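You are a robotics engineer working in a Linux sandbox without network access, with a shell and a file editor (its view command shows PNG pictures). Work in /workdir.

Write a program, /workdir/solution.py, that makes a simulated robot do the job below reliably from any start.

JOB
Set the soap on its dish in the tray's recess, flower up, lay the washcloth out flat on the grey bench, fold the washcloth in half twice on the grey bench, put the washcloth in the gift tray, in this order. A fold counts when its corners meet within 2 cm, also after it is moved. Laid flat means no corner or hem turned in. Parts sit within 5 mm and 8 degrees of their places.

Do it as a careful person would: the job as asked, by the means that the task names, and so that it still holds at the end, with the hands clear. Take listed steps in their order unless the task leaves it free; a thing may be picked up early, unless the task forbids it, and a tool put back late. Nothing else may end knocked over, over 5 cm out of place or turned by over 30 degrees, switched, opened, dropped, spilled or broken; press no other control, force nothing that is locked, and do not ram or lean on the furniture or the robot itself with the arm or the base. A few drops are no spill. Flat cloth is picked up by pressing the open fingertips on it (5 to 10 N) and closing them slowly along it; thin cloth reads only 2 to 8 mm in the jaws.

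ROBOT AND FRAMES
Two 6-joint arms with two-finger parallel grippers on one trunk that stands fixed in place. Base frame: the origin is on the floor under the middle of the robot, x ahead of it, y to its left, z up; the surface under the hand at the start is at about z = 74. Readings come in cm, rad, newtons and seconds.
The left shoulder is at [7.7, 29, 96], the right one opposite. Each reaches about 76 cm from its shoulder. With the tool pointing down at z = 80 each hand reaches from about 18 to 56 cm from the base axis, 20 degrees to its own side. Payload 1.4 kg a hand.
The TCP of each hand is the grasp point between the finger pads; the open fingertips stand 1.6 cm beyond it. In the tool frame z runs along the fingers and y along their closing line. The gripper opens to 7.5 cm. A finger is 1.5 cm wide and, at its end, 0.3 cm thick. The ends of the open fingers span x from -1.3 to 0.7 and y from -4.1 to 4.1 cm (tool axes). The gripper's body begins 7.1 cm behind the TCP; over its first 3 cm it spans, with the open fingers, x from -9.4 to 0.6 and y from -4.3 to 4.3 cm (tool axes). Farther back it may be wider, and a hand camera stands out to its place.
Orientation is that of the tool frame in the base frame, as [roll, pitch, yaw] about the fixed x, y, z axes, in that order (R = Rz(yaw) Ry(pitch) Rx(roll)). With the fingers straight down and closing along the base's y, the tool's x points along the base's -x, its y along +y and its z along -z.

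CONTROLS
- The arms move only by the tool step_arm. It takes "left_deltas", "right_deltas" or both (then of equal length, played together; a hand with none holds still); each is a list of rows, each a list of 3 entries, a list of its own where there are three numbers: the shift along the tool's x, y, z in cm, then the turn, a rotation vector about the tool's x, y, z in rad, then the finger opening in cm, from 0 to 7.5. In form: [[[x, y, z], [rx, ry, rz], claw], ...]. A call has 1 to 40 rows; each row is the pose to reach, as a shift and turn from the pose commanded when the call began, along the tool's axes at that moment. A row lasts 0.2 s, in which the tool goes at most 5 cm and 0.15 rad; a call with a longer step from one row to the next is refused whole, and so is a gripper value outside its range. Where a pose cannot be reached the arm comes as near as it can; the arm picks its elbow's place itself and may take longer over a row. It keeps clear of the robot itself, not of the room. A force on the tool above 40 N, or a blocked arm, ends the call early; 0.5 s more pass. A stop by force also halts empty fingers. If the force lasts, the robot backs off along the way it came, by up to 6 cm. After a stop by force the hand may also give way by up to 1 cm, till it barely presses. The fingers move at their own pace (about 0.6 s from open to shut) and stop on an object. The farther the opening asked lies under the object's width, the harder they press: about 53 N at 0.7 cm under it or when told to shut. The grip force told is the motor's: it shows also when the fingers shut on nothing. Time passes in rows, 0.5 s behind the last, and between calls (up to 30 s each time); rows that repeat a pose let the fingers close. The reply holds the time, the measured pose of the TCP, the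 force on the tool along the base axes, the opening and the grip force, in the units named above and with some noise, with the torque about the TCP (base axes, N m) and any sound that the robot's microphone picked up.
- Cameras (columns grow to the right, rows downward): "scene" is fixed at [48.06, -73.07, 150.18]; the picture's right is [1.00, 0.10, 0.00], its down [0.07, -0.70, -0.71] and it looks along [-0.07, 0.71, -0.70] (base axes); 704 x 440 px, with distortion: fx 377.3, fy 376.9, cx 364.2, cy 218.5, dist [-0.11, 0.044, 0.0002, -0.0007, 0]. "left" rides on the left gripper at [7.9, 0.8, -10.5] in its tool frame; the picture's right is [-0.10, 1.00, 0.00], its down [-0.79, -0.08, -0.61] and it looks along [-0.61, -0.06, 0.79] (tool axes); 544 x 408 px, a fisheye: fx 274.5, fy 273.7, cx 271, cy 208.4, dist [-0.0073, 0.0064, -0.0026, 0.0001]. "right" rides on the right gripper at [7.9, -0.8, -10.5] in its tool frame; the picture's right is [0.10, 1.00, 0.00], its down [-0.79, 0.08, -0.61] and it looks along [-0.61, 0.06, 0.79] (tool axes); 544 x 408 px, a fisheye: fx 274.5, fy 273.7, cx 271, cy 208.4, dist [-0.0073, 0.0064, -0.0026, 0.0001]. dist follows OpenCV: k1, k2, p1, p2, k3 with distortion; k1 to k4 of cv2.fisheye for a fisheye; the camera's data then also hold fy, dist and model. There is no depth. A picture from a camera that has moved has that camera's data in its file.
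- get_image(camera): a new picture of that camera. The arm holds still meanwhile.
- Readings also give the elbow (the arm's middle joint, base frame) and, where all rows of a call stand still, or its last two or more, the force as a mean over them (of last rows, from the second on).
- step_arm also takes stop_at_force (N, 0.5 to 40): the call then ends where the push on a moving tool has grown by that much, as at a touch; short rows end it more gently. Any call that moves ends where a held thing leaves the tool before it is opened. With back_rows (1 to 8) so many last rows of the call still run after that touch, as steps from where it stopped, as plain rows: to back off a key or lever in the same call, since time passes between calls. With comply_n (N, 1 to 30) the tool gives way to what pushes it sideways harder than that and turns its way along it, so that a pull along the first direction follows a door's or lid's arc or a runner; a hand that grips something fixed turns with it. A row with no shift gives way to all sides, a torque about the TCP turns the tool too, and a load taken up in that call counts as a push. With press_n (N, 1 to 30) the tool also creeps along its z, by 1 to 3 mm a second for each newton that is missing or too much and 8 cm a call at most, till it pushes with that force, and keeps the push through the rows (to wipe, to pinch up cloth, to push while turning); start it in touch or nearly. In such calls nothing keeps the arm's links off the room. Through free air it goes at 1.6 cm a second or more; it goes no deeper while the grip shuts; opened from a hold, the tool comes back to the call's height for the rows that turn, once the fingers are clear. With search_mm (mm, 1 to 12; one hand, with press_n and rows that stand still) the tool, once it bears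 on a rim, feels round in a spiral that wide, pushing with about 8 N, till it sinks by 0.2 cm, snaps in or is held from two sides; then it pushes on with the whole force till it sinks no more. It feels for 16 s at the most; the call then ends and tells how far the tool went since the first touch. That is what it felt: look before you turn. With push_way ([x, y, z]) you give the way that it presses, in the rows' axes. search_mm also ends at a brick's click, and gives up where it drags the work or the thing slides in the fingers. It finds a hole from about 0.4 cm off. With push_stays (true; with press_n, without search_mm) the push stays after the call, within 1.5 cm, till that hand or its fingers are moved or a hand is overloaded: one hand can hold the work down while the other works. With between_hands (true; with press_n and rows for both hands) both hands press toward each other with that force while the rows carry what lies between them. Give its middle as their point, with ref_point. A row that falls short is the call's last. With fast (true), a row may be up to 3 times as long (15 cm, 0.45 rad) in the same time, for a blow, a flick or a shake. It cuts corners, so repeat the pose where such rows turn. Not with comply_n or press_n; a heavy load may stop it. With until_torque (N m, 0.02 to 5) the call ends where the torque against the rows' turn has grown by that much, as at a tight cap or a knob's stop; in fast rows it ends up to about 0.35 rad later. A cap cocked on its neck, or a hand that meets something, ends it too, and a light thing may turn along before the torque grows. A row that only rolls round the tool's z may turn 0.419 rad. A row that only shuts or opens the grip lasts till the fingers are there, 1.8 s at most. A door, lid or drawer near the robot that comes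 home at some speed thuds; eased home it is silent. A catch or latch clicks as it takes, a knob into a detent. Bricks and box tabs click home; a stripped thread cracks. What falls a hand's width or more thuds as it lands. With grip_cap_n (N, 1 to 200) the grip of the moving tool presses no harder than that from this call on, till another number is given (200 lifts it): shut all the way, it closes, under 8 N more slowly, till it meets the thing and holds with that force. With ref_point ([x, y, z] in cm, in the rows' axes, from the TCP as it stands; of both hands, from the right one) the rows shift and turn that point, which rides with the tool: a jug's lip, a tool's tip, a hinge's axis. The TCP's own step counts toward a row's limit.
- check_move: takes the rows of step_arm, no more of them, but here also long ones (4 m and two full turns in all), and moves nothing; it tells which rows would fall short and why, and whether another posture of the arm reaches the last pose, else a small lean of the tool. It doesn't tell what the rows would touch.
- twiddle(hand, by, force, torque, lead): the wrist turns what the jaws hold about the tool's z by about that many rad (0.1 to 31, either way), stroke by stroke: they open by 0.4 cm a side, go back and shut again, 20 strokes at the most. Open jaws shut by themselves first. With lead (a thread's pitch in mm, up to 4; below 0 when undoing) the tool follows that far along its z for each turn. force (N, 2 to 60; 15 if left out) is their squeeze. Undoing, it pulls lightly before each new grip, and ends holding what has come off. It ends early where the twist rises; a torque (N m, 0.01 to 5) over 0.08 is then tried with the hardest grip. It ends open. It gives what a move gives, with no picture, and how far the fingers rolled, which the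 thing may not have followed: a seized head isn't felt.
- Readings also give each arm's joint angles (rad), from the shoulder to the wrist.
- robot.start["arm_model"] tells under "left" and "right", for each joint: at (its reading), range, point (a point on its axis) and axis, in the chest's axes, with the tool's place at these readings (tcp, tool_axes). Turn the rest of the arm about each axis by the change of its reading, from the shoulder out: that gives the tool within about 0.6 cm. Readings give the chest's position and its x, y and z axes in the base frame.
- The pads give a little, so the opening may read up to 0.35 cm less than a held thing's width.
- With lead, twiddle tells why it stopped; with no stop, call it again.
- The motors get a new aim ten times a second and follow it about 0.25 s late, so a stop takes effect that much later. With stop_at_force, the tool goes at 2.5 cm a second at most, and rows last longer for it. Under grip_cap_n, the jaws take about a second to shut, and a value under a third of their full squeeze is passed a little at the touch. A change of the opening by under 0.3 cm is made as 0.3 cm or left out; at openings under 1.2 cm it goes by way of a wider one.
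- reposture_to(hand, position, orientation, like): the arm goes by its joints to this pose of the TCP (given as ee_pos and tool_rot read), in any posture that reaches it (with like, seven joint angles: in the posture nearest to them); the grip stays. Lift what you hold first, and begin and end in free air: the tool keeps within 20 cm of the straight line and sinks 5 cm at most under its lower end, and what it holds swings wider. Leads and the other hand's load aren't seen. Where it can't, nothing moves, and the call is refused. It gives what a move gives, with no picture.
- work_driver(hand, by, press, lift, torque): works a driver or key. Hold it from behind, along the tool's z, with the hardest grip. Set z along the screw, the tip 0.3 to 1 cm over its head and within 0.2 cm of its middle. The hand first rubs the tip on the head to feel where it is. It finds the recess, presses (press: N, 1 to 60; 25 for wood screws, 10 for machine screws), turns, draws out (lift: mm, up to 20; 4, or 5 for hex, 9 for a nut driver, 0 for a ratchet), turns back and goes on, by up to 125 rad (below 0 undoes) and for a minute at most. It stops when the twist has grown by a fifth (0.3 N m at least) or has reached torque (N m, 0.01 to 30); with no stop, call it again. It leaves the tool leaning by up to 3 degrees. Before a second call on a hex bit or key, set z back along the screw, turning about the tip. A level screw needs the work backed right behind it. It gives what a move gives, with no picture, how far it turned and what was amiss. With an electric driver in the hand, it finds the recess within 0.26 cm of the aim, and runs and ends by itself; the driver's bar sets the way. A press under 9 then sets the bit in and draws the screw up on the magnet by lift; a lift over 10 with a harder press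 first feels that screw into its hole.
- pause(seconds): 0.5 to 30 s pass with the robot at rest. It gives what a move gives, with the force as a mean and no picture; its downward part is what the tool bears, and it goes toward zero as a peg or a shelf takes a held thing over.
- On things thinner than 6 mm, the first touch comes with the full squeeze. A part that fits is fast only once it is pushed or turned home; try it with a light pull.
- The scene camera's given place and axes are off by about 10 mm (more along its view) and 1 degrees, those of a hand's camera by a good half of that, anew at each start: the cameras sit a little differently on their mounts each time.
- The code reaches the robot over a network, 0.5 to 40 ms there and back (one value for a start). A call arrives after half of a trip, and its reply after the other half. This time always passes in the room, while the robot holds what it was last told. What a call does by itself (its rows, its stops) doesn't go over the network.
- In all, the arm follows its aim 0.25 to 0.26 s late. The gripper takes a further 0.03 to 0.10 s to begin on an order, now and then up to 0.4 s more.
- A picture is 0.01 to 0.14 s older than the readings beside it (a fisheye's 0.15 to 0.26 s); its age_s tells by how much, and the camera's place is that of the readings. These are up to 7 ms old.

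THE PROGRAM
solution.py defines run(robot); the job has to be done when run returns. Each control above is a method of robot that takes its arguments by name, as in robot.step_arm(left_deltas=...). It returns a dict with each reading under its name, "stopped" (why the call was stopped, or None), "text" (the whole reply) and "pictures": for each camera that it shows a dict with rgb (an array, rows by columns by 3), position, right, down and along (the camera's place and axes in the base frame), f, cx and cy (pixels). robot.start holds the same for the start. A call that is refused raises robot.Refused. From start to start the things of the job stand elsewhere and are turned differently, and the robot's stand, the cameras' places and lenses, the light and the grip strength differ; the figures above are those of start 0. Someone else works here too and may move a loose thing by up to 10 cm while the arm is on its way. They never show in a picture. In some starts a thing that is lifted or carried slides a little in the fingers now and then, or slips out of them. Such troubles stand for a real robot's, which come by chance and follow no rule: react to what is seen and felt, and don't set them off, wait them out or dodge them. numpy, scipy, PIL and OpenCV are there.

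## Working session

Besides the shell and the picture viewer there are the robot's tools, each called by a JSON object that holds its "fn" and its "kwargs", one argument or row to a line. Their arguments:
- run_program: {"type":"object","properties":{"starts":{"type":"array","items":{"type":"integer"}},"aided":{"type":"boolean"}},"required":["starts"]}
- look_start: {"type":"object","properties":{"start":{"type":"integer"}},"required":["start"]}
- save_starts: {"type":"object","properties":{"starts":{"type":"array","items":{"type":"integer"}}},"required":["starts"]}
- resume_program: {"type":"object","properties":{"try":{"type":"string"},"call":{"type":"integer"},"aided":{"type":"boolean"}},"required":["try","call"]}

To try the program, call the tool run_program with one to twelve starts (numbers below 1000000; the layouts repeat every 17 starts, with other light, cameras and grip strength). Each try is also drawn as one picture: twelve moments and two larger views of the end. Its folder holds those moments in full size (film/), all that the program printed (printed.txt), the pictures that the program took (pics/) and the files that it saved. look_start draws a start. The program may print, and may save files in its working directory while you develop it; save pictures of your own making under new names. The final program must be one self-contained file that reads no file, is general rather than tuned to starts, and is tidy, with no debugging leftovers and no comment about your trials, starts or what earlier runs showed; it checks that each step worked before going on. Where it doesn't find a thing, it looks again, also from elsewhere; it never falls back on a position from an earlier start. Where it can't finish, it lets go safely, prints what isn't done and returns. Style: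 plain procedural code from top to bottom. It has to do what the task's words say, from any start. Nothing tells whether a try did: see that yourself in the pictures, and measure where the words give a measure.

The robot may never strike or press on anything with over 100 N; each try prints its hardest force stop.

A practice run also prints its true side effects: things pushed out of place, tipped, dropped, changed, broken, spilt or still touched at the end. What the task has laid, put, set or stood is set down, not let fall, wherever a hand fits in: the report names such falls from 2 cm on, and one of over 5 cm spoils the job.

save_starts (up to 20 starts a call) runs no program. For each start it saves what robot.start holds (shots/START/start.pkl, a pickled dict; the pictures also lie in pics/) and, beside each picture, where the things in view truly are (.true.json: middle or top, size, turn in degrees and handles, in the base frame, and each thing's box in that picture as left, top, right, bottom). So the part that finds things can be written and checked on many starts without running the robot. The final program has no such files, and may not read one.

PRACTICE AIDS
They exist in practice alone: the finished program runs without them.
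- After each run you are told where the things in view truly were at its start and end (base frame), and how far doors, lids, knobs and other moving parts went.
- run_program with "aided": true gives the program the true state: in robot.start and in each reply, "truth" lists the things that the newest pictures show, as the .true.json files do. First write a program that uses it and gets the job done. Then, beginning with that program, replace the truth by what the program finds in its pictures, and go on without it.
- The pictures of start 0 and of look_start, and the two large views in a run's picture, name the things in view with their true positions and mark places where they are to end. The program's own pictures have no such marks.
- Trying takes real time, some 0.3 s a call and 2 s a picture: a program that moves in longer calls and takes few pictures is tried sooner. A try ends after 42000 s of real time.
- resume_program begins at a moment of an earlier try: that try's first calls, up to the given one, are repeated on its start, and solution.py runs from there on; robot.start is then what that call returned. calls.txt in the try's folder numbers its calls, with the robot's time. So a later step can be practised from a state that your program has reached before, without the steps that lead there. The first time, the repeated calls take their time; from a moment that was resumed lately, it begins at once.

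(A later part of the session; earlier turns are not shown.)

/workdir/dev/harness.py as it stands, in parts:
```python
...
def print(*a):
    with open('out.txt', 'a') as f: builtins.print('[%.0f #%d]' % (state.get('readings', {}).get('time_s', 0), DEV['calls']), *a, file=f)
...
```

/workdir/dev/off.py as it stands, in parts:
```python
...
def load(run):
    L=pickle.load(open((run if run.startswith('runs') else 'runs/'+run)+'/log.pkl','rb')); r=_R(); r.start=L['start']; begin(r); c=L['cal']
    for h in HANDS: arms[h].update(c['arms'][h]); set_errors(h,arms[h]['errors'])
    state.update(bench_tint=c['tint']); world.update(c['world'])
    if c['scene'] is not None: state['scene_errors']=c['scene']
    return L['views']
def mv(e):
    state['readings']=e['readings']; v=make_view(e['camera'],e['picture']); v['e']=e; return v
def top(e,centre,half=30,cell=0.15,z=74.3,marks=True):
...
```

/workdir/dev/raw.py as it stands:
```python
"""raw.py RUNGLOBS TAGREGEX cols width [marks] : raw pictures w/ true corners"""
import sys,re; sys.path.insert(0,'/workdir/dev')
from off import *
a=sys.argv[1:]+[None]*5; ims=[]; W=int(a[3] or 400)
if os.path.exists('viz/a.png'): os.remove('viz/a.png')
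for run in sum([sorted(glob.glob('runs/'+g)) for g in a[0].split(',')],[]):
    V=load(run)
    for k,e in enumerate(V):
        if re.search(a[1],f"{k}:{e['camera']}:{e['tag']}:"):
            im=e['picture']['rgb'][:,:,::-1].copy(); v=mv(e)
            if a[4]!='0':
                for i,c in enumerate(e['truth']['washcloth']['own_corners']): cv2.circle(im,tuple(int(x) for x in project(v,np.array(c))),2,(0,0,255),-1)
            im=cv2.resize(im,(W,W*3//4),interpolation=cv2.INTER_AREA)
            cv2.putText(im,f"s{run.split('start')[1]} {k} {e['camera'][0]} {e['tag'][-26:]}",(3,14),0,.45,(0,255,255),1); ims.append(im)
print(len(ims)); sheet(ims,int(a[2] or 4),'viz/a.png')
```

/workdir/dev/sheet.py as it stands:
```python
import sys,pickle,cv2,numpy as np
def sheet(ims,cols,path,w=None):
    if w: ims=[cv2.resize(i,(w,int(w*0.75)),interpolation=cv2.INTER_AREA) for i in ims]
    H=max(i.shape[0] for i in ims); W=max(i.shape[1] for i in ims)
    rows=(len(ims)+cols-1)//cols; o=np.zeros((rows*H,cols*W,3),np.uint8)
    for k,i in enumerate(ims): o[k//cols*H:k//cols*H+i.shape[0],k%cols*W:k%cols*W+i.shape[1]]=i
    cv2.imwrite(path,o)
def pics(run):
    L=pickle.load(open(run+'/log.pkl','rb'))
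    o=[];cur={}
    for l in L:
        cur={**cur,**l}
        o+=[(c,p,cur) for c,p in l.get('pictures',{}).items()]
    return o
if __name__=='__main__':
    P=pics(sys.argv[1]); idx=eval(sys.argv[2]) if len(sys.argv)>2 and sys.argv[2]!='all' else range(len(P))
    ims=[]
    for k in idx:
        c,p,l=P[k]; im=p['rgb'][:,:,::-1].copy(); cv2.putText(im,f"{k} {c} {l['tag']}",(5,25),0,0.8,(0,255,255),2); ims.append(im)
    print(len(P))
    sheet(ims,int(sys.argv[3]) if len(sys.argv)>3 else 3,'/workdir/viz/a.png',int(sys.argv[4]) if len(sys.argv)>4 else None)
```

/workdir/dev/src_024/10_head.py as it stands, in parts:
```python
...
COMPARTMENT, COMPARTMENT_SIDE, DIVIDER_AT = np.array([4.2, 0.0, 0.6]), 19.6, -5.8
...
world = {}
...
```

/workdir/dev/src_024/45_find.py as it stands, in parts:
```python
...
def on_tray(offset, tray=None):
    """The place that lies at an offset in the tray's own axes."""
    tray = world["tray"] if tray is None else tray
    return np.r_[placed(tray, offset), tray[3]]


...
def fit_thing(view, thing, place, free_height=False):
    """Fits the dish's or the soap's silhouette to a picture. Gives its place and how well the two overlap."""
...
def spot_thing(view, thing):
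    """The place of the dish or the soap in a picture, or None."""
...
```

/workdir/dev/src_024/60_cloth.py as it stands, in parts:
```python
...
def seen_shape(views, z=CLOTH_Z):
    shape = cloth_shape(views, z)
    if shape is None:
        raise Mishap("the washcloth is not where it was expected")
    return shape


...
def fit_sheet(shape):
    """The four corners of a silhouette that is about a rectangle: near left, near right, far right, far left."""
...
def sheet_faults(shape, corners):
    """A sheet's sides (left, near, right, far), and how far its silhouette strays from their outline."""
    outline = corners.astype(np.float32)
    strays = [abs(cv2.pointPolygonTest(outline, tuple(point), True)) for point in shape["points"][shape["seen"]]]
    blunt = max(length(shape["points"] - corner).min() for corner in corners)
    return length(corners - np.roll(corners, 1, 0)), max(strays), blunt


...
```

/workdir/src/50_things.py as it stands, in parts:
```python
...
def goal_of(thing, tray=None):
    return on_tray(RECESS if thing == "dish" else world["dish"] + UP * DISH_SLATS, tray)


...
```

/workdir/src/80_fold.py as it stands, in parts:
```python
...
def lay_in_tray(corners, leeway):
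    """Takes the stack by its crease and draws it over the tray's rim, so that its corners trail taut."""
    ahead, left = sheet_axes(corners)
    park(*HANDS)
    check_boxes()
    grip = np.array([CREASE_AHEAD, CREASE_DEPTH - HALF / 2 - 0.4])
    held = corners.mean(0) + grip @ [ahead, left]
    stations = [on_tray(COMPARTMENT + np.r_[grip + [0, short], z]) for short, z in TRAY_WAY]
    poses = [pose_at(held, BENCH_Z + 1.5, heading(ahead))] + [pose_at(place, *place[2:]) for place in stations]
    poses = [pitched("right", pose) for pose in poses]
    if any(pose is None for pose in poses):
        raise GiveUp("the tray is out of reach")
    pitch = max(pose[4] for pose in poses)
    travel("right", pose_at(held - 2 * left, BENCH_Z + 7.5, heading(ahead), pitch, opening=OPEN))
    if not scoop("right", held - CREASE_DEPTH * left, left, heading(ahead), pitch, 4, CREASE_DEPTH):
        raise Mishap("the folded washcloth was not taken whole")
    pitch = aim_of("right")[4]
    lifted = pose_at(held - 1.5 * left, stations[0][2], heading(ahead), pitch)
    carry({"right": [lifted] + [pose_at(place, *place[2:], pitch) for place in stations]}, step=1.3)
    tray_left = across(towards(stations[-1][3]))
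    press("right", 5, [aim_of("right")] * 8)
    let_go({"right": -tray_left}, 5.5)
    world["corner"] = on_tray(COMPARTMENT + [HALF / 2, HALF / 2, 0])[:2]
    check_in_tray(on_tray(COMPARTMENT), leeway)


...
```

```bash
cd /workdir; cat src/30_cam.py src/40_cal.py
```

```text
# ---------------------------------------------------------------- pictures

def to_pixels(lens, points):
    """Pixels of points given in the camera's own axes."""
    k = lens["dist"]
    if lens["model"] == "fisheye":
        radius = np.hypot(points[..., 0], points[..., 1]) + 1e-9
        angle = np.arctan2(radius, points[..., 2])
        square = angle ** 2
        scale = angle * (1 + square * (k[0] + square * (k[1] + square * (k[2] + square * k[3])))) / radius
        x, y = points[..., 0] * scale, points[..., 1] * scale
    else:
        depth = np.maximum(points[..., 2], 1e-3)
        a, b = np.clip(points[..., 0] / depth, -2, 2), np.clip(points[..., 1] / depth, -2, 2)
        square = a * a + b * b
        scale = 1 + square * (k[0] + square * (k[1] + square * k[4]))
        x = a * scale + 2 * k[2] * a * b + k[3] * (square + 2 * a * a)
        y = b * scale + k[2] * (square + 2 * b * b) + 2 * k[3] * a * b
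    return np.stack([lens["f"] * x + lens["cx"], lens["fy"] * y + lens["cy"]], -1)


def project(view, points):
    return to_pixels(view, (np.asarray(points) - view["eye"]) @ view["frame"])


def sight_lines(view, pixels):
    """The directions, in the base frame, that pixels look along."""
    pixels = np.asarray(pixels, np.float64)
    matrix = np.array([[view["f"], 0, view["cx"]], [0, view["fy"], view["cy"]], [0, 0, 1]])
    undistort = cv2.fisheye.undistortPoints if view["model"] == "fisheye" else cv2.undistortPoints
    flat = undistort(pixels.reshape(-1, 1, 2), matrix, np.array(view["dist"], np.float64)).reshape(-1, 2)
    return (unit(np.c_[flat, np.ones(len(flat))]) @ view["frame"].T).reshape(pixels.shape[:-1] + (3,))


def on_level(view, pixels, z):
    lines = sight_lines(view, pixels)
    return view["eye"] + lines * ((z - view["eye"][2]) / np.minimum(lines[..., 2:], -1e-3))


def sample(image, pixels):
    return map_coordinates(image, [pixels[..., 1], pixels[..., 0]], order=1, mode="nearest")


def in_picture(view, pixels, border=3):
    height, width = view["gray"].shape
    return ((pixels[..., 0] > border) & (pixels[..., 0] < width - 1 - border)
            & (pixels[..., 1] > border) & (pixels[..., 1] < height - 1 - border))


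def camera_errors(camera):
    return state.get("scene_errors", np.zeros(6)) if camera == "scene" else arms[camera]["errors"]


def camera_place(view, errors):
    """A camera's true place and axes, given the errors of its mount and of the arm that carries it."""
    eye, frame = view["mount"]
    eye, frame = eye + errors[-6:-3], spin(errors[-3:]) @ frame
    if view["camera"] == "scene":
        return eye, frame
    place, axes = true_kinematics(view["camera"], view["joints"], errors)
    return place + axes @ eye, axes @ frame


def make_view(camera, picture):
    """A picture with its camera's true place and its colours as tints against the bench's."""
    view = {key: picture[key] for key in ("f", "fy", "cx", "cy", "dist", "model")}
    eye = np.array(picture["position"])
    frame = spin(spin_of(np.array([picture["right"], picture["down"], picture["along"]]).T))
    view.update(camera=camera, mount=(eye, frame))
    if camera != "scene":
        place, axes = read_tool(camera)
        mount = arms[camera].setdefault("mount", ((eye - place) @ axes, axes.T @ frame))
        view.update(mount=mount, joints=read_joints(camera), opening=opening_of(camera))
    view["eye"], view["frame"] = camera_place(view, camera_errors(camera))
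    rgb = picture["rgb"].astype(np.float32)
    smooth = np.log(cv2.GaussianBlur(rgb, (0, 0), 0.8) + 5)
    tint = smooth[..., :2] - smooth[..., 1:]
    gray = rgb.mean(2)
    if camera not in state["bench_tint"]:
        state["bench_tint"][camera] = bench_tint(tint, gray)
    bench = state["bench_tint"][camera]
    red, yellow = tint[..., 0] - bench[0], tint[..., 1] - bench[1]
    view.update(rgb=rgb * np.exp([-bench[0], 0, bench[1]]).astype(np.float32), gray=gray, red=red, yellow=yellow)
    view["wood"] = (red > 0.12) & (yellow > 0.16) & (gray > 25)
    view["cloth"] = ramp(yellow, 0.07, 0.22) * (red < 0.08) * (gray > 20) * (rgb[..., 0] < 248)
    rosy = ramp(red - 0.7 * yellow, 0.08, 0.16) * (gray > 20)
    view["dish"] = np.minimum(rosy, ramp(yellow, 0.11, 0.22))
    view["soap"] = np.min([rosy, ramp(yellow, 0.24, 0.12), ramp(red, 0.13, 0.22)], 0)
    view["bench"] = (np.abs(red) < 0.055) & (np.abs(yellow) < 0.09) & (gray > 30)
    level = cv2.GaussianBlur(gray, (0, 0), 1.0)
    dark = (level < 68) & (yellow < 0.14) & (red < 0.25) & ((cv2.GaussianBlur(red, (0, 0), 1.5) > 0.04) | (level < 30))
    thin = np.ones((2, 2) if camera == "scene" else (5, 5), np.uint8)
    view["dark"] = cv2.dilate(cv2.morphologyEx(dark.astype(np.uint8), cv2.MORPH_OPEN, thin), np.ones((5, 5), np.uint8))
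    view["glare"] = (rgb[..., 0] > 243) * ramp(yellow, 0.2, 0.1) * ramp(red, -0.03, 0.03)
    return view


def bench_tint(tint, gray):
    """The bench is the greenest of the large grey areas."""
    grey = tint[(gray > 70) & (gray < 235) & (np.abs(tint[..., 1] - 0.04) < 0.12) & (np.abs(tint[..., 0] + 0.05) < 0.2)]
    greenest = grey[grey[:, 0] < np.percentile(grey[:, 0], 10) + 0.04]
    return np.median(greenest, 0)


def look(camera):
    if camera != "scene":
        come_to_rest(camera)
    return make_view(camera, state["robot"].get_image(camera=camera)["pictures"][camera])


def top_view(view, layer, grid, z):
    """A layer of a picture as it lies on a level; where the picture does not reach it is NaN."""
    pixels = project(view, np.dstack([grid, np.full(grid.shape[:2], z)])).astype(np.float32)
    return cv2.remap(np.asarray(layer, np.float32), pixels[..., 0], pixels[..., 1], cv2.INTER_LINEAR,
                     borderValue=(np.nan,) * 3)


def make_grid(low, high, cell):
    return np.dstack(np.meshgrid(np.arange(low[0], high[0], cell), np.arange(low[1], high[1], cell), indexing="ij"))


# ---------------------------------------------------------------- boxes and their outlines

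def placed(place, points):
    """Points of a thing that stands at [x, y, z of its foot, yaw], in the base frame."""
    return np.asarray(points) @ yawed(place[3]).T + place[:3]


def box_outline(size, eye, step):
    """Points on a box's outline as seen from an eye (in the box's axes), with the edges' directions."""
    half, middle = size / 2, UP * size[2] / 2
    eye = eye - middle
    points, directions = [], []
    for a in range(3):
        b, c = (a + 1) % 3, (a + 2) % 3
        for sign_b, sign_c in ((1, 1), (1, -1), (-1, 1), (-1, -1)):
            if (sign_b * eye[b] > half[b]) != (sign_c * eye[c] > half[c]):
                edge = np.zeros((max(int((size[a] - 0.6) / step), 1), 3))
                edge[:, a] = np.linspace(-1, 1, len(edge) + 2)[1:-1] * (half[a] - 0.2)
                edge[:, b], edge[:, c] = sign_b * half[b], sign_c * half[c]
                points.append(edge + middle)
                directions.append(np.tile(np.eye(3)[a], (len(edge), 1)))
    return np.vstack(points), np.vstack(directions)


def outline_in(view, place, size, step=0.8):
    """A box's outline points, their pixels and the outward normals there."""
    points, directions = box_outline(size, (view["eye"] - place[:3]) @ yawed(place[3]), step)
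    pixels = project(view, placed(place, points))
    along = unit(project(view, placed(place, points + 0.05 * directions)) - pixels)
    normals = np.c_[along[:, 1], -along[:, 0]]
    inward = project(view, placed(place, points + 0.02 * (UP * size[2] / 2 - points))) - pixels
    return points, pixels, normals * -np.sign((inward * normals).sum(1, keepdims=True))


def steepest_fall(layer, pixels, normals, reach, allowed=None):
    """Along each normal, the pixel where a layer falls most steeply, and by how much a pixel."""
    steps = np.arange(-reach - 2, reach + 2.01, 0.5)
    probes = pixels[:, None] + steps[None, :, None] * normals[:, None]
    fall = -2 * gaussian_filter1d(sample(layer, probes), 2, axis=1, order=1)
    merit = fall * (1 - 0.3 * np.abs(steps) / (reach + 2))
    if allowed is not None:
        merit = merit * allowed(probes, normals[:, None])
    rows, best = np.arange(len(pixels)), merit.argmax(1).clip(1, len(steps) - 2)
    before, peak, after = (fall[rows, best + i] for i in (-1, 0, 1))
    shift = np.clip(0.5 * (before - after) / np.minimum(before - 2 * peak + after, -1e-6), -1, 1)
    return probes[rows, best] + 0.5 * shift[:, None] * normals, merit[rows, best]


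def wood_edges(view, place, size, reach):
    """The outline points of a wooden box that are seen, with their normals and the pixels found."""
    points, pixels, normals = outline_in(view, place, size)
    wood = view["wood"].astype(np.float32)
    found, merit = steepest_fall(
        view["rgb"][..., 0] - view["rgb"][..., 2], pixels, normals, reach,
        lambda probes, out: (sample(wood, probes + 4 * out) < 0.5) & (sample(wood, probes - 2 * out) > 0.5))
    good = (merit > 4) & in_picture(view, pixels) & in_picture(view, found) & (sample(view["dark"], found) == 0)
    return points[good], normals[good], found[good]


def find_box(views, size, avoid=None):
    """Searches the bench for a wooden box: wood inside its rim and none outside. Gives its place and score."""
    cell, band = 0.5, 1.5
    grid = make_grid((5, -75), (90, 70), cell)
    wood = sum(np.nan_to_num(top_view(view, view["wood"], grid, BENCH_Z + 0.7 * size[2]), nan=0.3) for view in views)
    wood = wood / len(views) * (length(np.abs(grid) - [6, 20]) < 75)
    if avoid is not None:
        wood[(np.abs((grid - avoid[:2]) @ yawed(avoid[3])[:2, :2]) < TRAY_SIZE[:2] / 2 + 4).all(2)] = 0
    patch = make_grid((-23, -23), (23 + cell / 2,) * 2, cell)
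    best = (None, -np.inf)
    for yaw in range(-90, 90, 3):
        beyond = (np.abs(patch @ yawed(yaw)[:2, :2]) - size[:2] / 2).max(2)
        inside, outside = beyond < -0.5, (beyond > 0.8) & (beyond < 0.8 + 2 * band)
        kernel = (inside / inside.sum() - outside / outside.sum()).astype(np.float32)
        scores = cv2.filter2D(wood, -1, kernel, borderType=cv2.BORDER_CONSTANT)
        at = np.unravel_index(scores.argmax(), scores.shape)
        if scores[at] > best[1]:
            best = np.r_[grid[at], BENCH_Z, yaw], scores[at]
    return best


def refine_box(views, place, size, reaches=(12, 6, 3)):
    """Fits a wooden box's place on the bench to its outline. Gives the place and the share of it that fits."""
    def misses(change, edges):
        trial = place + np.insert(change, 2, 0)
        return np.concatenate([((project(view, placed(trial, points)) - found) * normals).sum(1)
                               for view, (points, normals, found) in zip(views, edges)] + [0.01 * change])

    for reach in reaches:
        edges = [wood_edges(view, place, size, reach) for view in views]
        fit = least_squares(misses, np.zeros(3), args=(edges,), loss="cauchy", f_scale=max(0.7, reach / 5))
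        place = place + np.insert(fit.x, 2, 0)
    whole = sum(len(outline_in(view, place, size)[0]) for view in views)
    return place, np.sum(np.abs(fit.fun[:-3]) < 1.5) / whole


# ---------------------------------------------------------------- calibration

# Expected errors of an arm: six joint offsets, four sags, its shift and tilt, its camera's shift and turn.
ERROR_MEAN = np.r_[np.zeros(6), 0.002, -0.003, 0.011, 0.008, np.zeros(4), -0.015, np.zeros(6)]
ERROR_SPREAD = np.r_[0.007, 0.018, 0.018, 0.07, 0.03, 0.06, 0.003, 0.006, 0.012, 0.01,
                     [0.6] * 3, 0.006, 0.012, [0.6] * 3, [0.007] * 3]
SCENE_SPREAD = np.r_[[1.2] * 3, [0.015] * 3]

# Views of a wooden box: yaw against the arm's heading, pitch, roll and the camera's distance.
SURVEY = ((0, 5, 0, 33), (75, 5, 12, 27), (30, 20, -12, 28), (0, -5, 0, 23), (-30, 20, 12, 25), (-75, 5, -12, 27))


def viewing_pose(hand, target, yaw, pitch, roll, distance):
    """A pose from which the hand's camera has a target in the part of its picture clear of the fingers."""
    axes = tool_axes(outward(hand, target) + yaw, pitch, roll)
    eye = target[:3] - distance * axes @ [-0.28, 0, 0.96]
    tip = eye - axes @ ([7.9, 0, -10.5] - FINGERTIP)
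    tip = np.clip(tip, [24, -46, 84], [70, max(30.0, target[1]), 108])
    return np.r_[tip, outward(hand, tip) + yaw, pitch, roll, arms[hand]["aim"][6]]


def rough_wrist_offsets(hand, views, boxes):
    """The offsets of the wrist's joints that best bring the boxes' outlines onto the wood's."""
    blurred = [cv2.GaussianBlur(view["wood"].astype(np.float32), (0, 0), 4) for view in views]
    outlines = [[(placed(place, points), normals) for place, size in boxes
                 for points, _, normals in [outline_in(view, place, size, 1.5)]] for view in views]

    def score(errors):
        total = 0.0
        for view, wood, outline in zip(views, blurred, outlines):
            eye, frame = camera_place(view, errors)
            for points, normals in outline:
                pixels = to_pixels(view, (points - eye) @ frame)
                contrast = sample(wood, pixels - 7 * normals) - sample(wood, pixels + 7 * normals)
                total += contrast @ in_picture(view, pixels)
        return total

    errors = arms[hand]["errors"].copy()
    for joint in (3, 4, 5, 3, 4, 5):
        trials = [np.r_[errors[:joint], offset, errors[joint + 1:]] for offset in np.arange(-0.16, 0.161, 0.01)]
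        errors = max(trials, key=score)
    return errors


def adjust(views, boxes):
    """Fits the errors of arms and cameras, and the boxes' places, to the outlines in all the views."""
    spans = {"left": slice(0, 21), "right": slice(21, 42), "scene": slice(42, 48)}
    mean = np.r_[ERROR_MEAN, ERROR_MEAN, np.zeros(6 + 3 * len(boxes))]
    spread = np.r_[ERROR_SPREAD, ERROR_SPREAD, SCENE_SPREAD, [3.0, 3.0, 5.0] * len(boxes)]
    values = np.r_[arms["left"]["errors"], arms["right"]["errors"], camera_errors("scene"), mean[48:]]

    def box_places(values):
        return [place + np.insert(values[48 + 3 * i:51 + 3 * i], 2, 0) for i, (place, _) in enumerate(boxes)]

    def view_misses(view, edges, values):
        eye, frame = camera_place(view, values[spans[view["camera"]]])
        return np.concatenate([((to_pixels(view, (placed(place, points) - eye) @ frame) - found) * normals).sum(1)
                               for place, (points, normals, found) in zip(box_places(values), edges)])

    for reach in (20, 14, 10, 6, 4, 3, 3, 3):
        normal, gradient, fitting = np.diag(spread ** -2), (values - mean) / spread ** 2, []
        for view in views:
            view["eye"], view["frame"] = camera_place(view, values[spans[view["camera"]]])
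            edges = [wood_edges(view, place, size, reach) for place, (_, size) in zip(box_places(values), boxes)]
            misses = view_misses(view, edges, values)
            slopes = np.zeros((len(misses), len(values)))
            for i in np.r_[np.arange(48)[spans[view["camera"]]], 48:len(values)]:
                slopes[:, i] = (view_misses(view, edges, values + 1e-4 * np.eye(len(values))[i]) - misses) / 1e-4
            weights = 0.25 / (1 + (misses / (reach / 3)) ** 2) / max(1.0, reach / 4)
            normal += slopes.T @ (weights[:, None] * slopes)
            gradient += slopes.T @ (weights * misses)
            fitting.append(np.sum(np.abs(misses) < 1.5) / max(len(misses), 20))
        values = values - np.linalg.solve(normal, gradient)
    for hand in HANDS:
        set_errors(hand, values[spans[hand]])
    state["scene_errors"] = values[spans["scene"]]
    for view in views:
        view["eye"], view["frame"] = camera_place(view, camera_errors(view["camera"]))
    return box_places(values), np.array(fitting)


def find_fingertips(hand, views):
    """Measures the point between the fingertips in the tool's axes, from views with the fingers open."""
    stack = np.percentile([view["gray"] / np.median(view["gray"][:150]) for view in views], 70, axis=0)
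    eye, frame = views[0]["mount"]
    errors = arms[hand]["errors"]
    camera = dict(views[0], eye=eye + errors[-6:-3], frame=spin(errors[-3:]) @ frame)
    tips = []
    for side in (-1, 1):
        left, top = (project(camera, FINGERTIP + [0, side * FINGERTIP_SPAN / 2, 0]) - [35, 35]).astype(int)
        patch = cv2.resize(stack[top:top + 75, left:left + 70].astype(np.float32), None, fx=4, fy=4,
                           interpolation=cv2.INTER_CUBIC)
        level = (np.percentile(patch, 2) + np.median(patch)) / 2
        _, labels, stats, _ = cv2.connectedComponentsWithStats((patch < level).astype(np.uint8))
        rows, columns = np.nonzero(labels == 1 + stats[1:, cv2.CC_STAT_AREA].argmax())
        end = rows < rows.min() + 12
        tips.append((np.array([columns[end].mean(), rows.min() + 1.0]) + 0.5) / 4 - 0.5 + [left, top])
    first, second = sight_lines(camera, tips)
    far_first, far_second = np.linalg.lstsq(np.c_[-first, second], [0, FINGERTIP_SPAN, 0], rcond=None)[0]
    return camera["eye"] + (far_first * first + far_second * second) / 2


def survey_boxes():
    """Finds the tray and the board roughly: from the fixed camera, and failing that from the hands."""
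    views = [look("scene")]
    for attempt in range(3):
        tray, tray_score = find_box(views, TRAY_SIZE)
        board, board_score = find_box(views, BOARD_SIZE, avoid=tray)
        if min(tray_score, board_score) > 0.5:
            break
        move_both({hand: np.r_[28 + 6 * attempt, 24 * SIDE[hand], 106, 0, 15, 0, OPEN] for hand in HANDS})
        views = [look(hand) for hand in HANDS]
    if tray_score < 0.35:
        raise GiveUp("the tray was not found")
    boxes = [(tray, TRAY_SIZE)] + [(board, BOARD_SIZE)] * int(board_score > 0.35)
    return [(refine_box(views, place, size)[0], size) for place, size in boxes]


def calibrate():
    """Learns how arms and cameras err by looking at the tray and the board from many postures."""
    move_both({hand: opened(rest_pose(hand), OPEN) for hand in HANDS})
    for _ in range(3):
        boxes = survey_boxes()
        views = [look("scene")]
        middle = (boxes[0][0] + boxes[-1][0]) / 2
        for hand in HANDS:
            own = max((place for place, _ in boxes), key=lambda place: place[1] * SIDE[hand])
            poses = [viewing_pose(hand, own, *angles) for angles in SURVEY]
            poses += [np.r_[middle[0] + ahead, middle[1] + aside * SIDE[hand], z, yaw * SIDE[hand], pitch, 0, OPEN]
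                      for ahead, aside, z, yaw, pitch in ((-2, 8, 86, -10, 10), (-6, -4, 92, -50, 15), (-10, 6, 103, -15, 12))]
            own_views = []
            for pose in poses:
                if needed_lean(hand, pose) is not None and not move(hand, pose):
                    own_views.append(look(hand))
            park(hand)
            set_errors(hand, rough_wrist_offsets(hand, own_views, boxes))
            views += own_views
        places, fitting = adjust(views, boxes)
        if np.mean(fitting > 0.6) > 0.75:
            break
    else:
        raise GiveUp("the cameras' views of the tray do not agree")
    world.update(tray=np.r_[places[0][:3], wrap(places[0][3], 180)], board=places[1] if len(places) > 1 else None)
    world["front"] = find_front_edge(views[0])
    for hand in HANDS:
        arms[hand]["tip"] = find_fingertips(hand, [view for view in views if view["camera"] == hand])
        arms[hand]["aim"] = true_pose(hand)
```

```bash
cd /workdir; head -30 runs/025_start105/out.txt; cat > /tmp/a.py <<'E'
import sys; sys.path.insert(0,'/workdir/dev')
from off import *
V=load('025_start105')
for k,e in enumerate(V):
    if e['camera']=='scene' and 'find_thing' in e['who']:
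        world.update(e['world']); v=mv(e); p=spot_thing(v,'soap'); 
        print(k,e['who'],p, goal_of('soap') if 'dish' in world else None, e['truth']['round soap']['centre'], world['tray'])
    else: print(k,e['camera'],e['who'])
    if k>45: break
E
python3 /tmp/a.py
```

```text
[80 #61] . plan_move dish (('left', 0), [31.6, 0.0, 74.0, -90.0])
[98 #71] . pick_up left True 5.55
[110 #79] . set_down left True 7.5
[120 #86] . plan_move dish (('right', 0), [37.1, -30.0, 76.9, -15.2])
[134 #97] . pick_up right True 5.55
[151 #106] . set_down right True 7.47
[168 #119] the dish is -0.02, 0.09 cm from its place
[168 #119] TRUE dish True [0.06, 0.14] 76.8 tilt 0
[171 #122] . plan_move soap (('left', 0), [30.4, -7.2, 74.0, 0.0])
[182 #132] . pick_up left True 4.78
[193 #140] . set_down left True 7.49
[202 #147] . plan_move soap (('right', 0), [37.1, -30.0, 78.8, -15.2])
[213 #157] . pick_up right True 4.77
[224 #165] . set_down right True 7.47
[231 #172] . plan_move soap (('right', 0), [37.1, -30.0, 78.8, -15.2])
[243 #184] . pick_up right True 4.82
[250 #191] . set_down right True 7.5
[256 #198] . plan_move soap (('right', 0), [37.1, -30.0, 78.8, -15.2])
[270 #212] . pick_up right True 4.8
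[279 #222] . set_down right True 7.46
[286 #229] . plan_move soap (('right', 0), [37.1, -30.0, 78.8, -15.2])
[297 #241] . pick_up right True 4.81
[308 #251] . set_down right True 7.5
[314 #258] . plan_move soap (('right', 0), [37.1, -30.0, 78.8, -15.2])
[327 #271] . pick_up right True 4.82
[336 #280] . set_down right True 7.5
[342 #287] . plan_move soap (('right', 0), [37.1, -30.0, 78.8, -15.2])
[354 #299] . pick_up right True 4.77
[363 #308] . set_down right True 7.47
[369 #315] . plan_move soap (('right', 0), [37.1, -30.0, 78.8, -15.2])
0 scene calibrate
1 scene calibrate
2 left calibrate
3 left calibrate
4 left calibrate
5 left calibrate
6 left calibrate
7 left calibrate
8 left calibrate
9 left calibrate
10 left calibrate
11 right calibrate
12 right calibrate
13 right calibrate
14 right calibrate
15 right calibrate
16 right calibrate
17 right calibrate
18 right calibrate
19 right calibrate
20 find_thing [30.69 20.55 74.    0.  ] [ 37.12 -30.    78.8  -15.2 ] [30.7, 21.0, 75.2] [ 47.1  -32.76  74.   -15.2 ]
21 scene 
22 left pick_up
23 left check_in_hand
24 find_thing [30.7  20.57 74.    0.  ] [ 37.12 -30.    78.8  -15.2 ] [30.7, 21.0, 75.2] [ 47.1  -32.76  74.   -15.2 ]
25 left find_thing
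26 scene 
27 right pick_up
28 right set_into_tray>check_in_hand
29 find_thing [30.7  20.56 74.    0.  ] [ 37.12 -30.    78.8  -15.2 ] [30.7, 21.0, 75.2] [ 47.1  -32.76  74.   -15.2 ]
30 left find_thing
31 scene 
32 right seated
33 right seated
34 find_thing [30.7  20.56 74.    0.  ] [ 37.12 -30.    78.8  -15.2 ] [30.7, 21.0, 75.2] [ 47.1  -32.76  74.   -15.2 ]
35 scene 
36 left pick_up
37 left check_in_hand
38 find_thing None [ 37.12 -30.    78.8  -15.2 ] [30.5, -7.2, 75.2] [ 47.1  -32.76  74.   -15.2 ]
39 left find_thing
40 scene 
41 right pick_up
42 right set_into_tray>check_in_hand
43 find_thing None [ 37.12 -30.    78.8  -15.2 ] [37.2, -29.7, 79.9] [ 47.1  -32.76  74.   -15.2 ]
44 left find_thing
45 scene 
46 right pick_up
```

```bash
cd /workdir; cat > /tmp/a.py <<'E'
import sys; sys.path.insert(0,'/workdir/dev')
from off import *
V=load('025_start105')
for k in (38,39,43,44,46,48,49):
    e=V[k]; world.update(e['world']); v=mv(e); p=spot_thing(v,'soap'); 
    print(k,e['camera'],e['who'],p, goal_of('soap'), e['truth']['round soap']['centre'], None if p is None else fit_thing(v,'soap',p))
E
python3 /tmp/a.py; python3 dev/raw.py 025_start105 '^(38|39|43|44|46):' 3 600 0
```

```text
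38 scene find_thing None [ 37.12 -30.    78.8  -15.2 ] [30.5, -7.2, 75.2] None
39 left find_thing [30.48 -7.45 74.    0.  ] [ 37.12 -30.    78.8  -15.2 ] [30.5, -7.2, 75.2] (array([30.48, -7.45, 74.  ,  0.  ]), np.float64(0.9352423091767238))
43 scene find_thing None [ 37.12 -30.    78.8  -15.2 ] [37.2, -29.7, 79.9] None
44 left find_thing [ 37.51 -32.51  77.4    0.  ] [ 37.12 -30.    78.8  -15.2 ] [37.2, -29.7, 79.9] (array([ 37.51, -32.51,  77.4 ,   0.  ]), np.float64(0.9101736021126129))
46 right pick_up [ 37.12 -30.06  78.8    0.  ] [ 37.12 -30.    78.8  -15.2 ] [37.2, -29.7, 79.9] (array([ 37.12, -30.06,  78.8 ,   0.  ]), np.float64(0.9501656497901305))
48 right set_into_tray>check_in_hand [ 37.6  -29.89  78.8    0.  ] [ 37.12 -30.    78.8  -15.2 ] [37.2, -29.7, 81.2] (array([ 37.6 , -29.88,  78.8 ,   0.  ]), np.float64(0.7246913476274907))
49 scene find_thing None [ 37.12 -30.    78.8  -15.2 ] [37.2, -29.6, 79.9] None
5
```

View /workdir/viz/a.png

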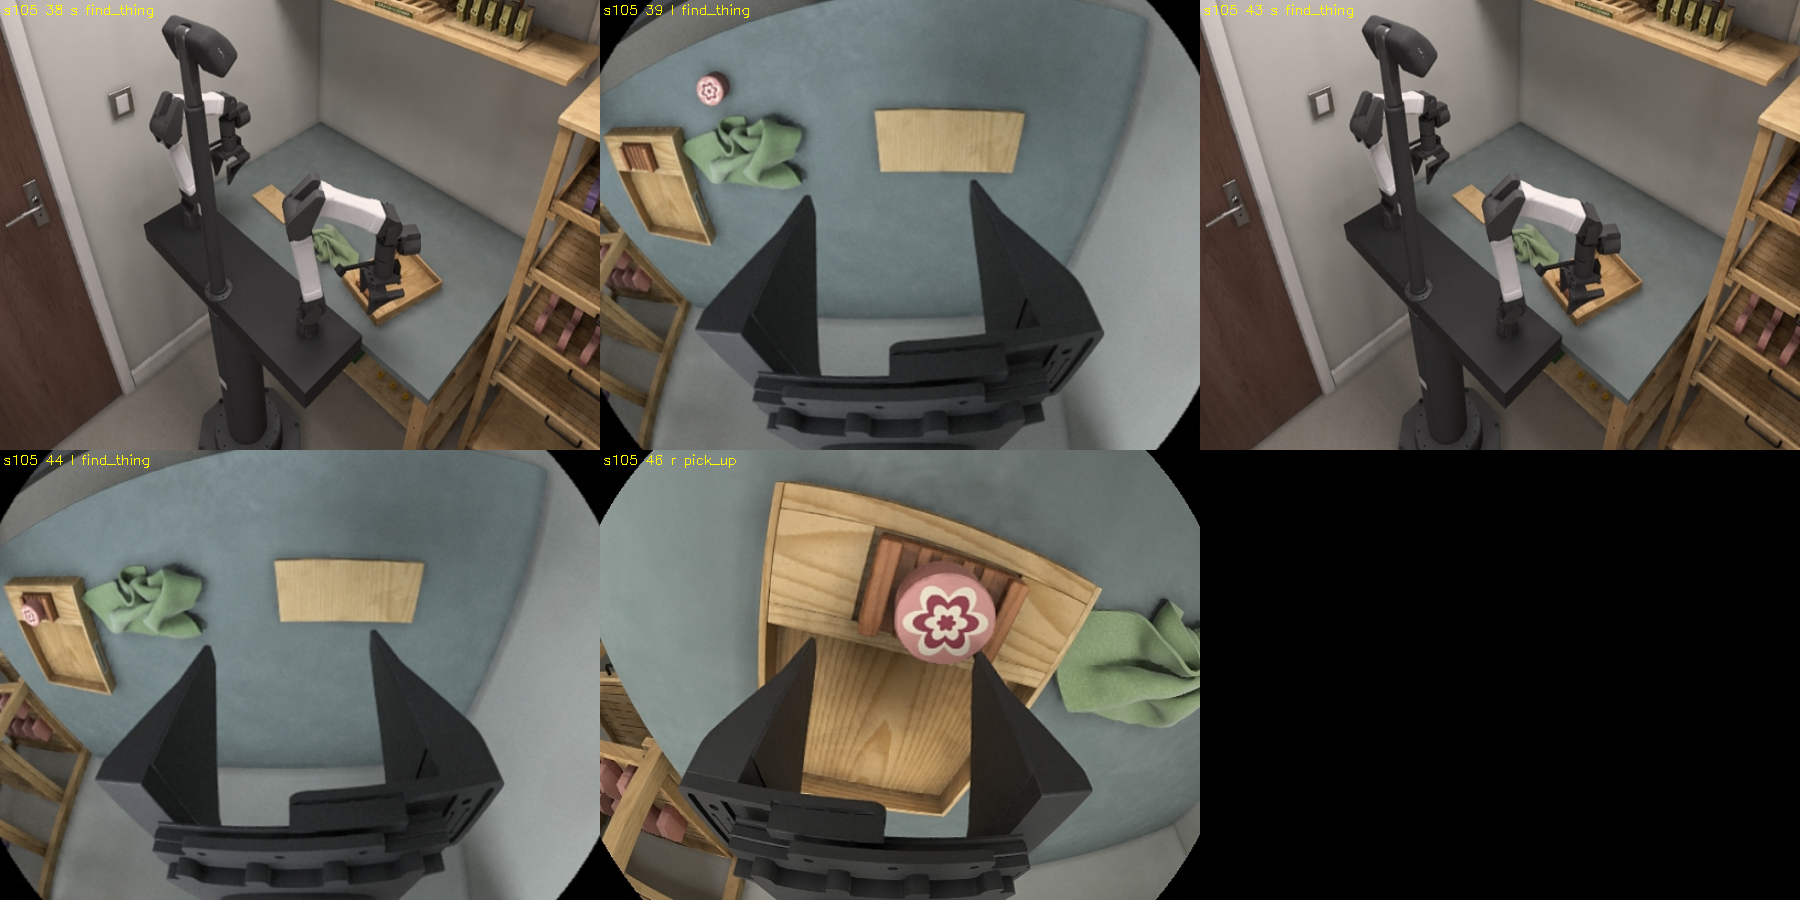

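```bash
cd /workdir; cat > /tmp/a.py <<'E'
import sys; sys.path.insert(0,'/workdir/dev')
from off import *
seen={}
for run in sorted(glob.glob('runs/02[245]_start*')):
    s=int(run.split('start')[1])
    if s in seen: continue
    try: V=load(run)
    except Exception as ex: print(run,ex); continue
    e=next(e for e in V if e['camera']=='scene')
    seen[s]=(s%17,s,np.round(e['picture']['position']),round(world['front'],1),np.round(world['tray'],1), e['picture']['model'], e['picture']['rgb'].shape)
for r in sorted(seen.values(),key=lambda r:r[:2]): print(*r)
E
python3 /tmp/a.py; ls shots | wc -l; cat runs/025_start116/out.txt | cut -c1-230 | tail -70
```

```text
0 0 [ 48. -73. 150.] 32.8 [ 56.3 -31.6  74.   -7.1] radial (440, 704, 3)
0 102 [  55. -103.  163.] 32.8 [ 55.6 -31.5  74.   -7.2] radial (440, 704, 3)
1 1 [ 67. -92. 179.] 27.6 [ 48.2 -35.6  74.   14.8] radial (440, 704, 3)
1 103 [ 63. -68. 158.] 27.4 [ 48.1 -35.7  74.   14.9] radial (440, 704, 3)
2 2 [ 52. -70. 147.] 17.4 [ 38.7 -31.   74.    1.5] radial (440, 704, 3)
3 3 [ 65. -90. 178.] 22.4 [ 47.1 -32.9  74.  -15.1] radial (440, 704, 3)
3 105 [-60. -96. 193.] 24.0 [ 47.1 -32.8  74.  -15.2] radial (440, 704, 3)
4 4 [ 62. -52. 160.] 27.2 [ 47.6 -22.4  74.  -13.1] radial (440, 704, 3)
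4 106 [ 75. -88. 226.] 27.2 [ 47.7 -22.2  74.  -13. ] radial (440, 704, 3)
5 5 [ 76. -59. 153.] 27.2 [ 47.4 -31.5  74.   -0. ] radial (440, 704, 3)
5 107 [ 41. -80. 139.] 27.4 [ 47.4 -31.7  74.   -0.2] radial (440, 704, 3)
6 6 [ 70. -74. 152.] 32.4 [ 58.  -40.2  74.    7.3] radial (440, 704, 3)
6 108 [ 51. -70. 161.] 32.4 [ 58.  -40.1  74.    7.4] radial (440, 704, 3)
7 7 [ 50. -66. 142.] 17.4 [ 42.  -22.2  74.   -6.3] radial (440, 704, 3)
8 8 [ 68. -67. 162.] 27.2 [ 53.5 -40.8  74.   21.9] radial (440, 704, 3)
8 110 [ 76. -74. 149.] 27.6 [ 53.9 -40.9  74.   22. ] radial (440, 704, 3)
9 9 [ 37. -85. 138.] 22.6 [ 42.7 -36.5  74.   -0.7] radial (440, 704, 3)
10 10 [ 63. -56. 155.] 22.2 [ 42.4 -30.2  74.   -2.5] radial (440, 704, 3)
11 11 [ 66. -69. 155.] 22.2 [ 47.  -40.3  74.    7.2] radial (440, 704, 3)
12 12 [ 63. -76. 142.] 32.8 [ 52.1 -30.3  74.   -2.8] radial (440, 704, 3)
12 114 [ 60. -80. 137.] 32.6 [ 52.6 -29.4  74.   -5.5] radial (440, 704, 3)
13 13 [ 73. -87. 177.] 22.2 [ 46.7 -36.   74.    6.1] radial (440, 704, 3)
13 115 [ 67. -66. 153.] 22.8 [ 47.1 -36.4  74.    6.2] radial (440, 704, 3)
14 14 [ 56. -67. 159.] 27.6 [ 50.6 -36.   74.    7.3] radial (440, 704, 3)
14 116 [ 34. -81. 141.] 27.4 [ 50.3 -36.2  74.    6.9] radial (440, 704, 3)
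15 15 [ 63. -56. 163.] 21.8 [ 47.6 -33.3  74.  -10.6] radial (440, 704, 3)
15 117 [  46. -103.  170.] 22.4 [ 48.  -33.4  74.  -10.6] radial (440, 704, 3)
16 16 [ 71. -60. 146.] 22.2 [ 48.9 -26.8  74.    1.3] radial (440, 704, 3)
16 118 [ 61. -60. 151.] 22.6 [ 49.2 -27.   74.    1.2] radial (440, 704, 3)
17
[110 #74] . plan_move dish (('left', 36), [35.2, 8.4, 74.0, 30.0])
[127 #85] . pick_up left True 5.54
[138 #93] . set_down left True 7.5
[142 #96] . plan_move dish (('right', 0), [40.0, -37.4, 76.9, 6.9])
[157 #106] . pick_up right True 5.56
[176 #116] . set_down right True 7.46
[189 #126] the dish is 0.07, -0.06 cm from its place
[189 #126] TRUE dish True [0.17, 0.12] 76.8 tilt 0
[194 #129] . plan_move soap (('right', 0), [40.1, -37.5, 78.8, 6.9])
[207 #139] . pick_up right True 4.75
[219 #148] . set_down right True 7.46
[229 #157] the soap is 0.10, 0.08 cm from its place
[229 #157] TRUE soap True [0.27, 0.1] 78.7 tilt 0
[256 #171] STOPPED lay_flat>take_a_corner>pinch stopped in row 2 (right hand): the held thing left the tool; the commanded pose is now the measured one {}
[257 #171] . pinch right False 0.0
[277 #185] STOPPED lay_flat>take_a_corner>pinch stopped in row 14 (right hand): the held thing left the tool; the commanded pose is now the measured one {'press_n': 8, 'push_way': [0.0998181152225728, 0.03414075058125939, 0.994419
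[283 #186] . pinch right True 0.49
[302 #193] the cloth trails 26.2 cm
[355 #220] . scoop right True 0.27
[368 #226] the cloth trails 36.6 cm
[379 #231] . pinch left True 0.26
[394 #239] the next corner makes 100 degrees, 27.0 cm from the held one
[406 #246] . scoop left True 0.36
[429 #258] TRUE cloth [[60.9, 9.6, 74.3], [31.7, 8.3, 74.9], [32.3, -19.9, 74.3], [61.2, -20.2, 74.3]] open 0.99 top 75.1 gaps [28.2 28.9 29.2 29.8 41.  41.1]
[429 #258] laid out with sides [29.4 28.7 29.6 30.2], straying 0.7 cm, blunt by 0.5 cm
[441 #265] . scoop left True 0.39
[452 #271] . scoop right True 0.38
[476 #283] TRUE cloth [[61.5, 8.8, 74.3], [31.8, 8.3, 74.6], [31.8, -20.8, 74.3], [61.2, -20.9, 74.3]] open 1.0 top 74.8 gaps [29.1 29.4 29.7 29.7 41.4 41.9]
[476 #283] laid out with sides [29.8 30.  29.8 30.2], straying 0.4 cm, blunt by 0.6 cm
[488 #290] . scoop left True 0.38
[501 #298] . scoop right True 0.38
[534 #319] TRUE cloth [[51.4, 8.4, 74.3], [51.0, 9.1, 74.8], [51.7, -20.2, 75.5], [51.0, -21.2, 74.3]] open 0.53 top 76.3 gaps [ 0.9  1.7 28.6 29.3 29.6 30.3]
[534 #319] folded once with sides [15.1 30.5 14.9 30.5], straying 0.6 cm, blunt by 0.9 cm
[534 #319] FOLD1 [-0.4  0.7  0.5] [0.7 1.  1.2]
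[553 #328] . scoop right True 0.58
[598 #353] TRUE cloth [[51.3, 4.7, 74.3], [50.9, 5.4, 74.7], [51.5, 5.2, 75.3], [51.2, 4.0, 76.3]] open 0.27 top 78.2 gaps [0.9 0.9 1.1 1.6 2.1 2.1]
[598 #353] folded twice with sides [15.7 13.8 15.8 15.7] and corners 1.1 cm apart
[598 #353] FOLDED [[-0.4, -0.7, 0.4], [0.2, -0.5, 1.0], [-0.1, 0.7, 2.0]] spread 1.43
[617 #361] . scoop right True 1.24
[633 #369] laid in with sides [16.6 15.4 16.2 15.1], straying 1.7 cm, blunt by 2.3 cm
[633 #369] INTRAY [[-0.3, -0.5, 0.4], [0.6, -0.7, 0.9], [0.6, 0.2, 2.0]] spread 1.17 at [ 0.2 -0.1] top 78.5
[633 #369] starting over with the washcloth: the folded washcloth does not lie neatly in the tray
[662 #384] . pinch right False 0.0
[690 #400] . pinch right True 0.55
[712 #407] the cloth trails 31.4 cm
[723 #412] . pinch left True 0.33
[739 #420] the next corner makes 95 degrees, 22.8 cm from the held one
[750 #427] . scoop left True 0.29
[772 #439] TRUE cloth [[31.9, 6.5, 74.9], [61.4, 9.0, 74.3], [58.7, -19.7, 75.2], [36.1, -21.0, 74.3]] open 0.85 top 77.2 gaps [22.7 27.8 28.8 29.6 37.5 39.2]
[772 #439] laid out with sides [29.8 27.5 24.  28.7], straying 5.6 cm, blunt by 0.4 cm
[785 #447] . scoop left True 0.34
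[797 #453] . scoop right True 0.39
[820 #465] TRUE cloth [[32.4, 9.5, 74.9], [61.7, 9.7, 74.3], [60.6, -19.9, 75.2], [32.0, -19.2, 74.6]] open 0.97 top 75.2 gaps [28.6 28.7 29.3 29.6 40.7 41.4]
[820 #465] laid out with sides [29.8 29.  29.4 29.9], straying 0.7 cm, blunt by 0.4 cm
[832 #472] . scoop left True 0.34
[844 #479] . scoop right True 0.4
[877 #500] TRUE cloth [[51.7, 10.3, 74.7], [52.1, 9.8, 74.3], [50.6, -19.9, 75.0], [51.5, -18.6, 75.5]] open 0.52 top 76.4 gaps [ 0.8  1.7 28.4 28.9 29.7 30.2]
[877 #500] folded once with sides [14.5 29.6 14.7 30.7], straying 0.8 cm, blunt by 1.2 cm
[877 #500] FOLD1 [-0.4  0.5  0.4] [0.9 1.3 0.5]
[896 #509] . scoop right True 0.58
[943 #535] TRUE cloth [[52.0, 5.0, 74.7], [52.4, 4.4, 74.3], [52.5, 3.9, 76.0], [53.0, 4.9, 75.3]] open 0.28 top 78.3 gaps [0.8 1.2 1.3 1.3 1.8 1.8]
[943 #535] folded twice with sides [15.6 14.9 15.8 15.5] and corners 1.1 cm apart
[943 #535] FOLDED [[-0.4, -0.6, 0.4], [0.6, -0.5, 1.0], [0.1, 0.5, 1.7]] spread 1.21
[961 #542] . scoop right True 1.33
[977 #550] laid in with sides [16.1 15.3 15.6 15.7], straying 0.8 cm, blunt by 1.1 cm
[977 #550] TRUE cloth [[61.2, -28.0, 75.4], [61.5, -28.6, 74.9], [62.1, -28.9, 76.5], [62.2, -27.8, 75.8]] open 0.27 top 78.4 gaps [0.8 1.1 1.3 1.4 1.7 1.7]
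[977 #550] INTRAY [[-0.2, -0.6, 0.5], [0.8, -0.7, 0.9], [0.6, 0.4, 1.6]] spread 1.27 at [0.5 0.1] top 78.4
[988 #559] the soap is 0.11, 0.07 cm from its place
[988 #559] TRUE soap True [0.27, 0.1] 78.7 tilt 0
[994 #562] all done
```

```bash
cd /workdir; cat > /tmp/a.py <<'E'
import sys; sys.path.insert(0,'/workdir/dev')
from off import *
ims=[]
for run in sorted(glob.glob('runs/025_start*')):
    V=load(run)
    for k,e in enumerate(V):
        if e['who'].endswith('check_in_tray'):
            world.update(e['world']); v=mv(e); m=on_tray(COMPARTMENT)
            im,px=top(v,m[:2],13,0.07,z=m[2]+1.2)
            shape=seen_shape([v],m[2]+1.2); c=fit_sheet(shape); s,st,bl=sheet_faults(shape,c)
            for p,ok in zip(shape['points'],shape['seen']): cv2.circle(im,px(p),1,(255,0,0) if ok else (255,0,255),-1)
            for p in c: cv2.circle(im,px(p),4,(0,255,255),1)
            cv2.putText(im,f"{run[-3:]} {st:.1f} {bl:.1f}",(3,14),0,.5,(0,255,255),1); ims.append(im)
sheet(ims,4,'viz/a.png')
E
python3 /tmp/a.py
```

```text
(no output)
```

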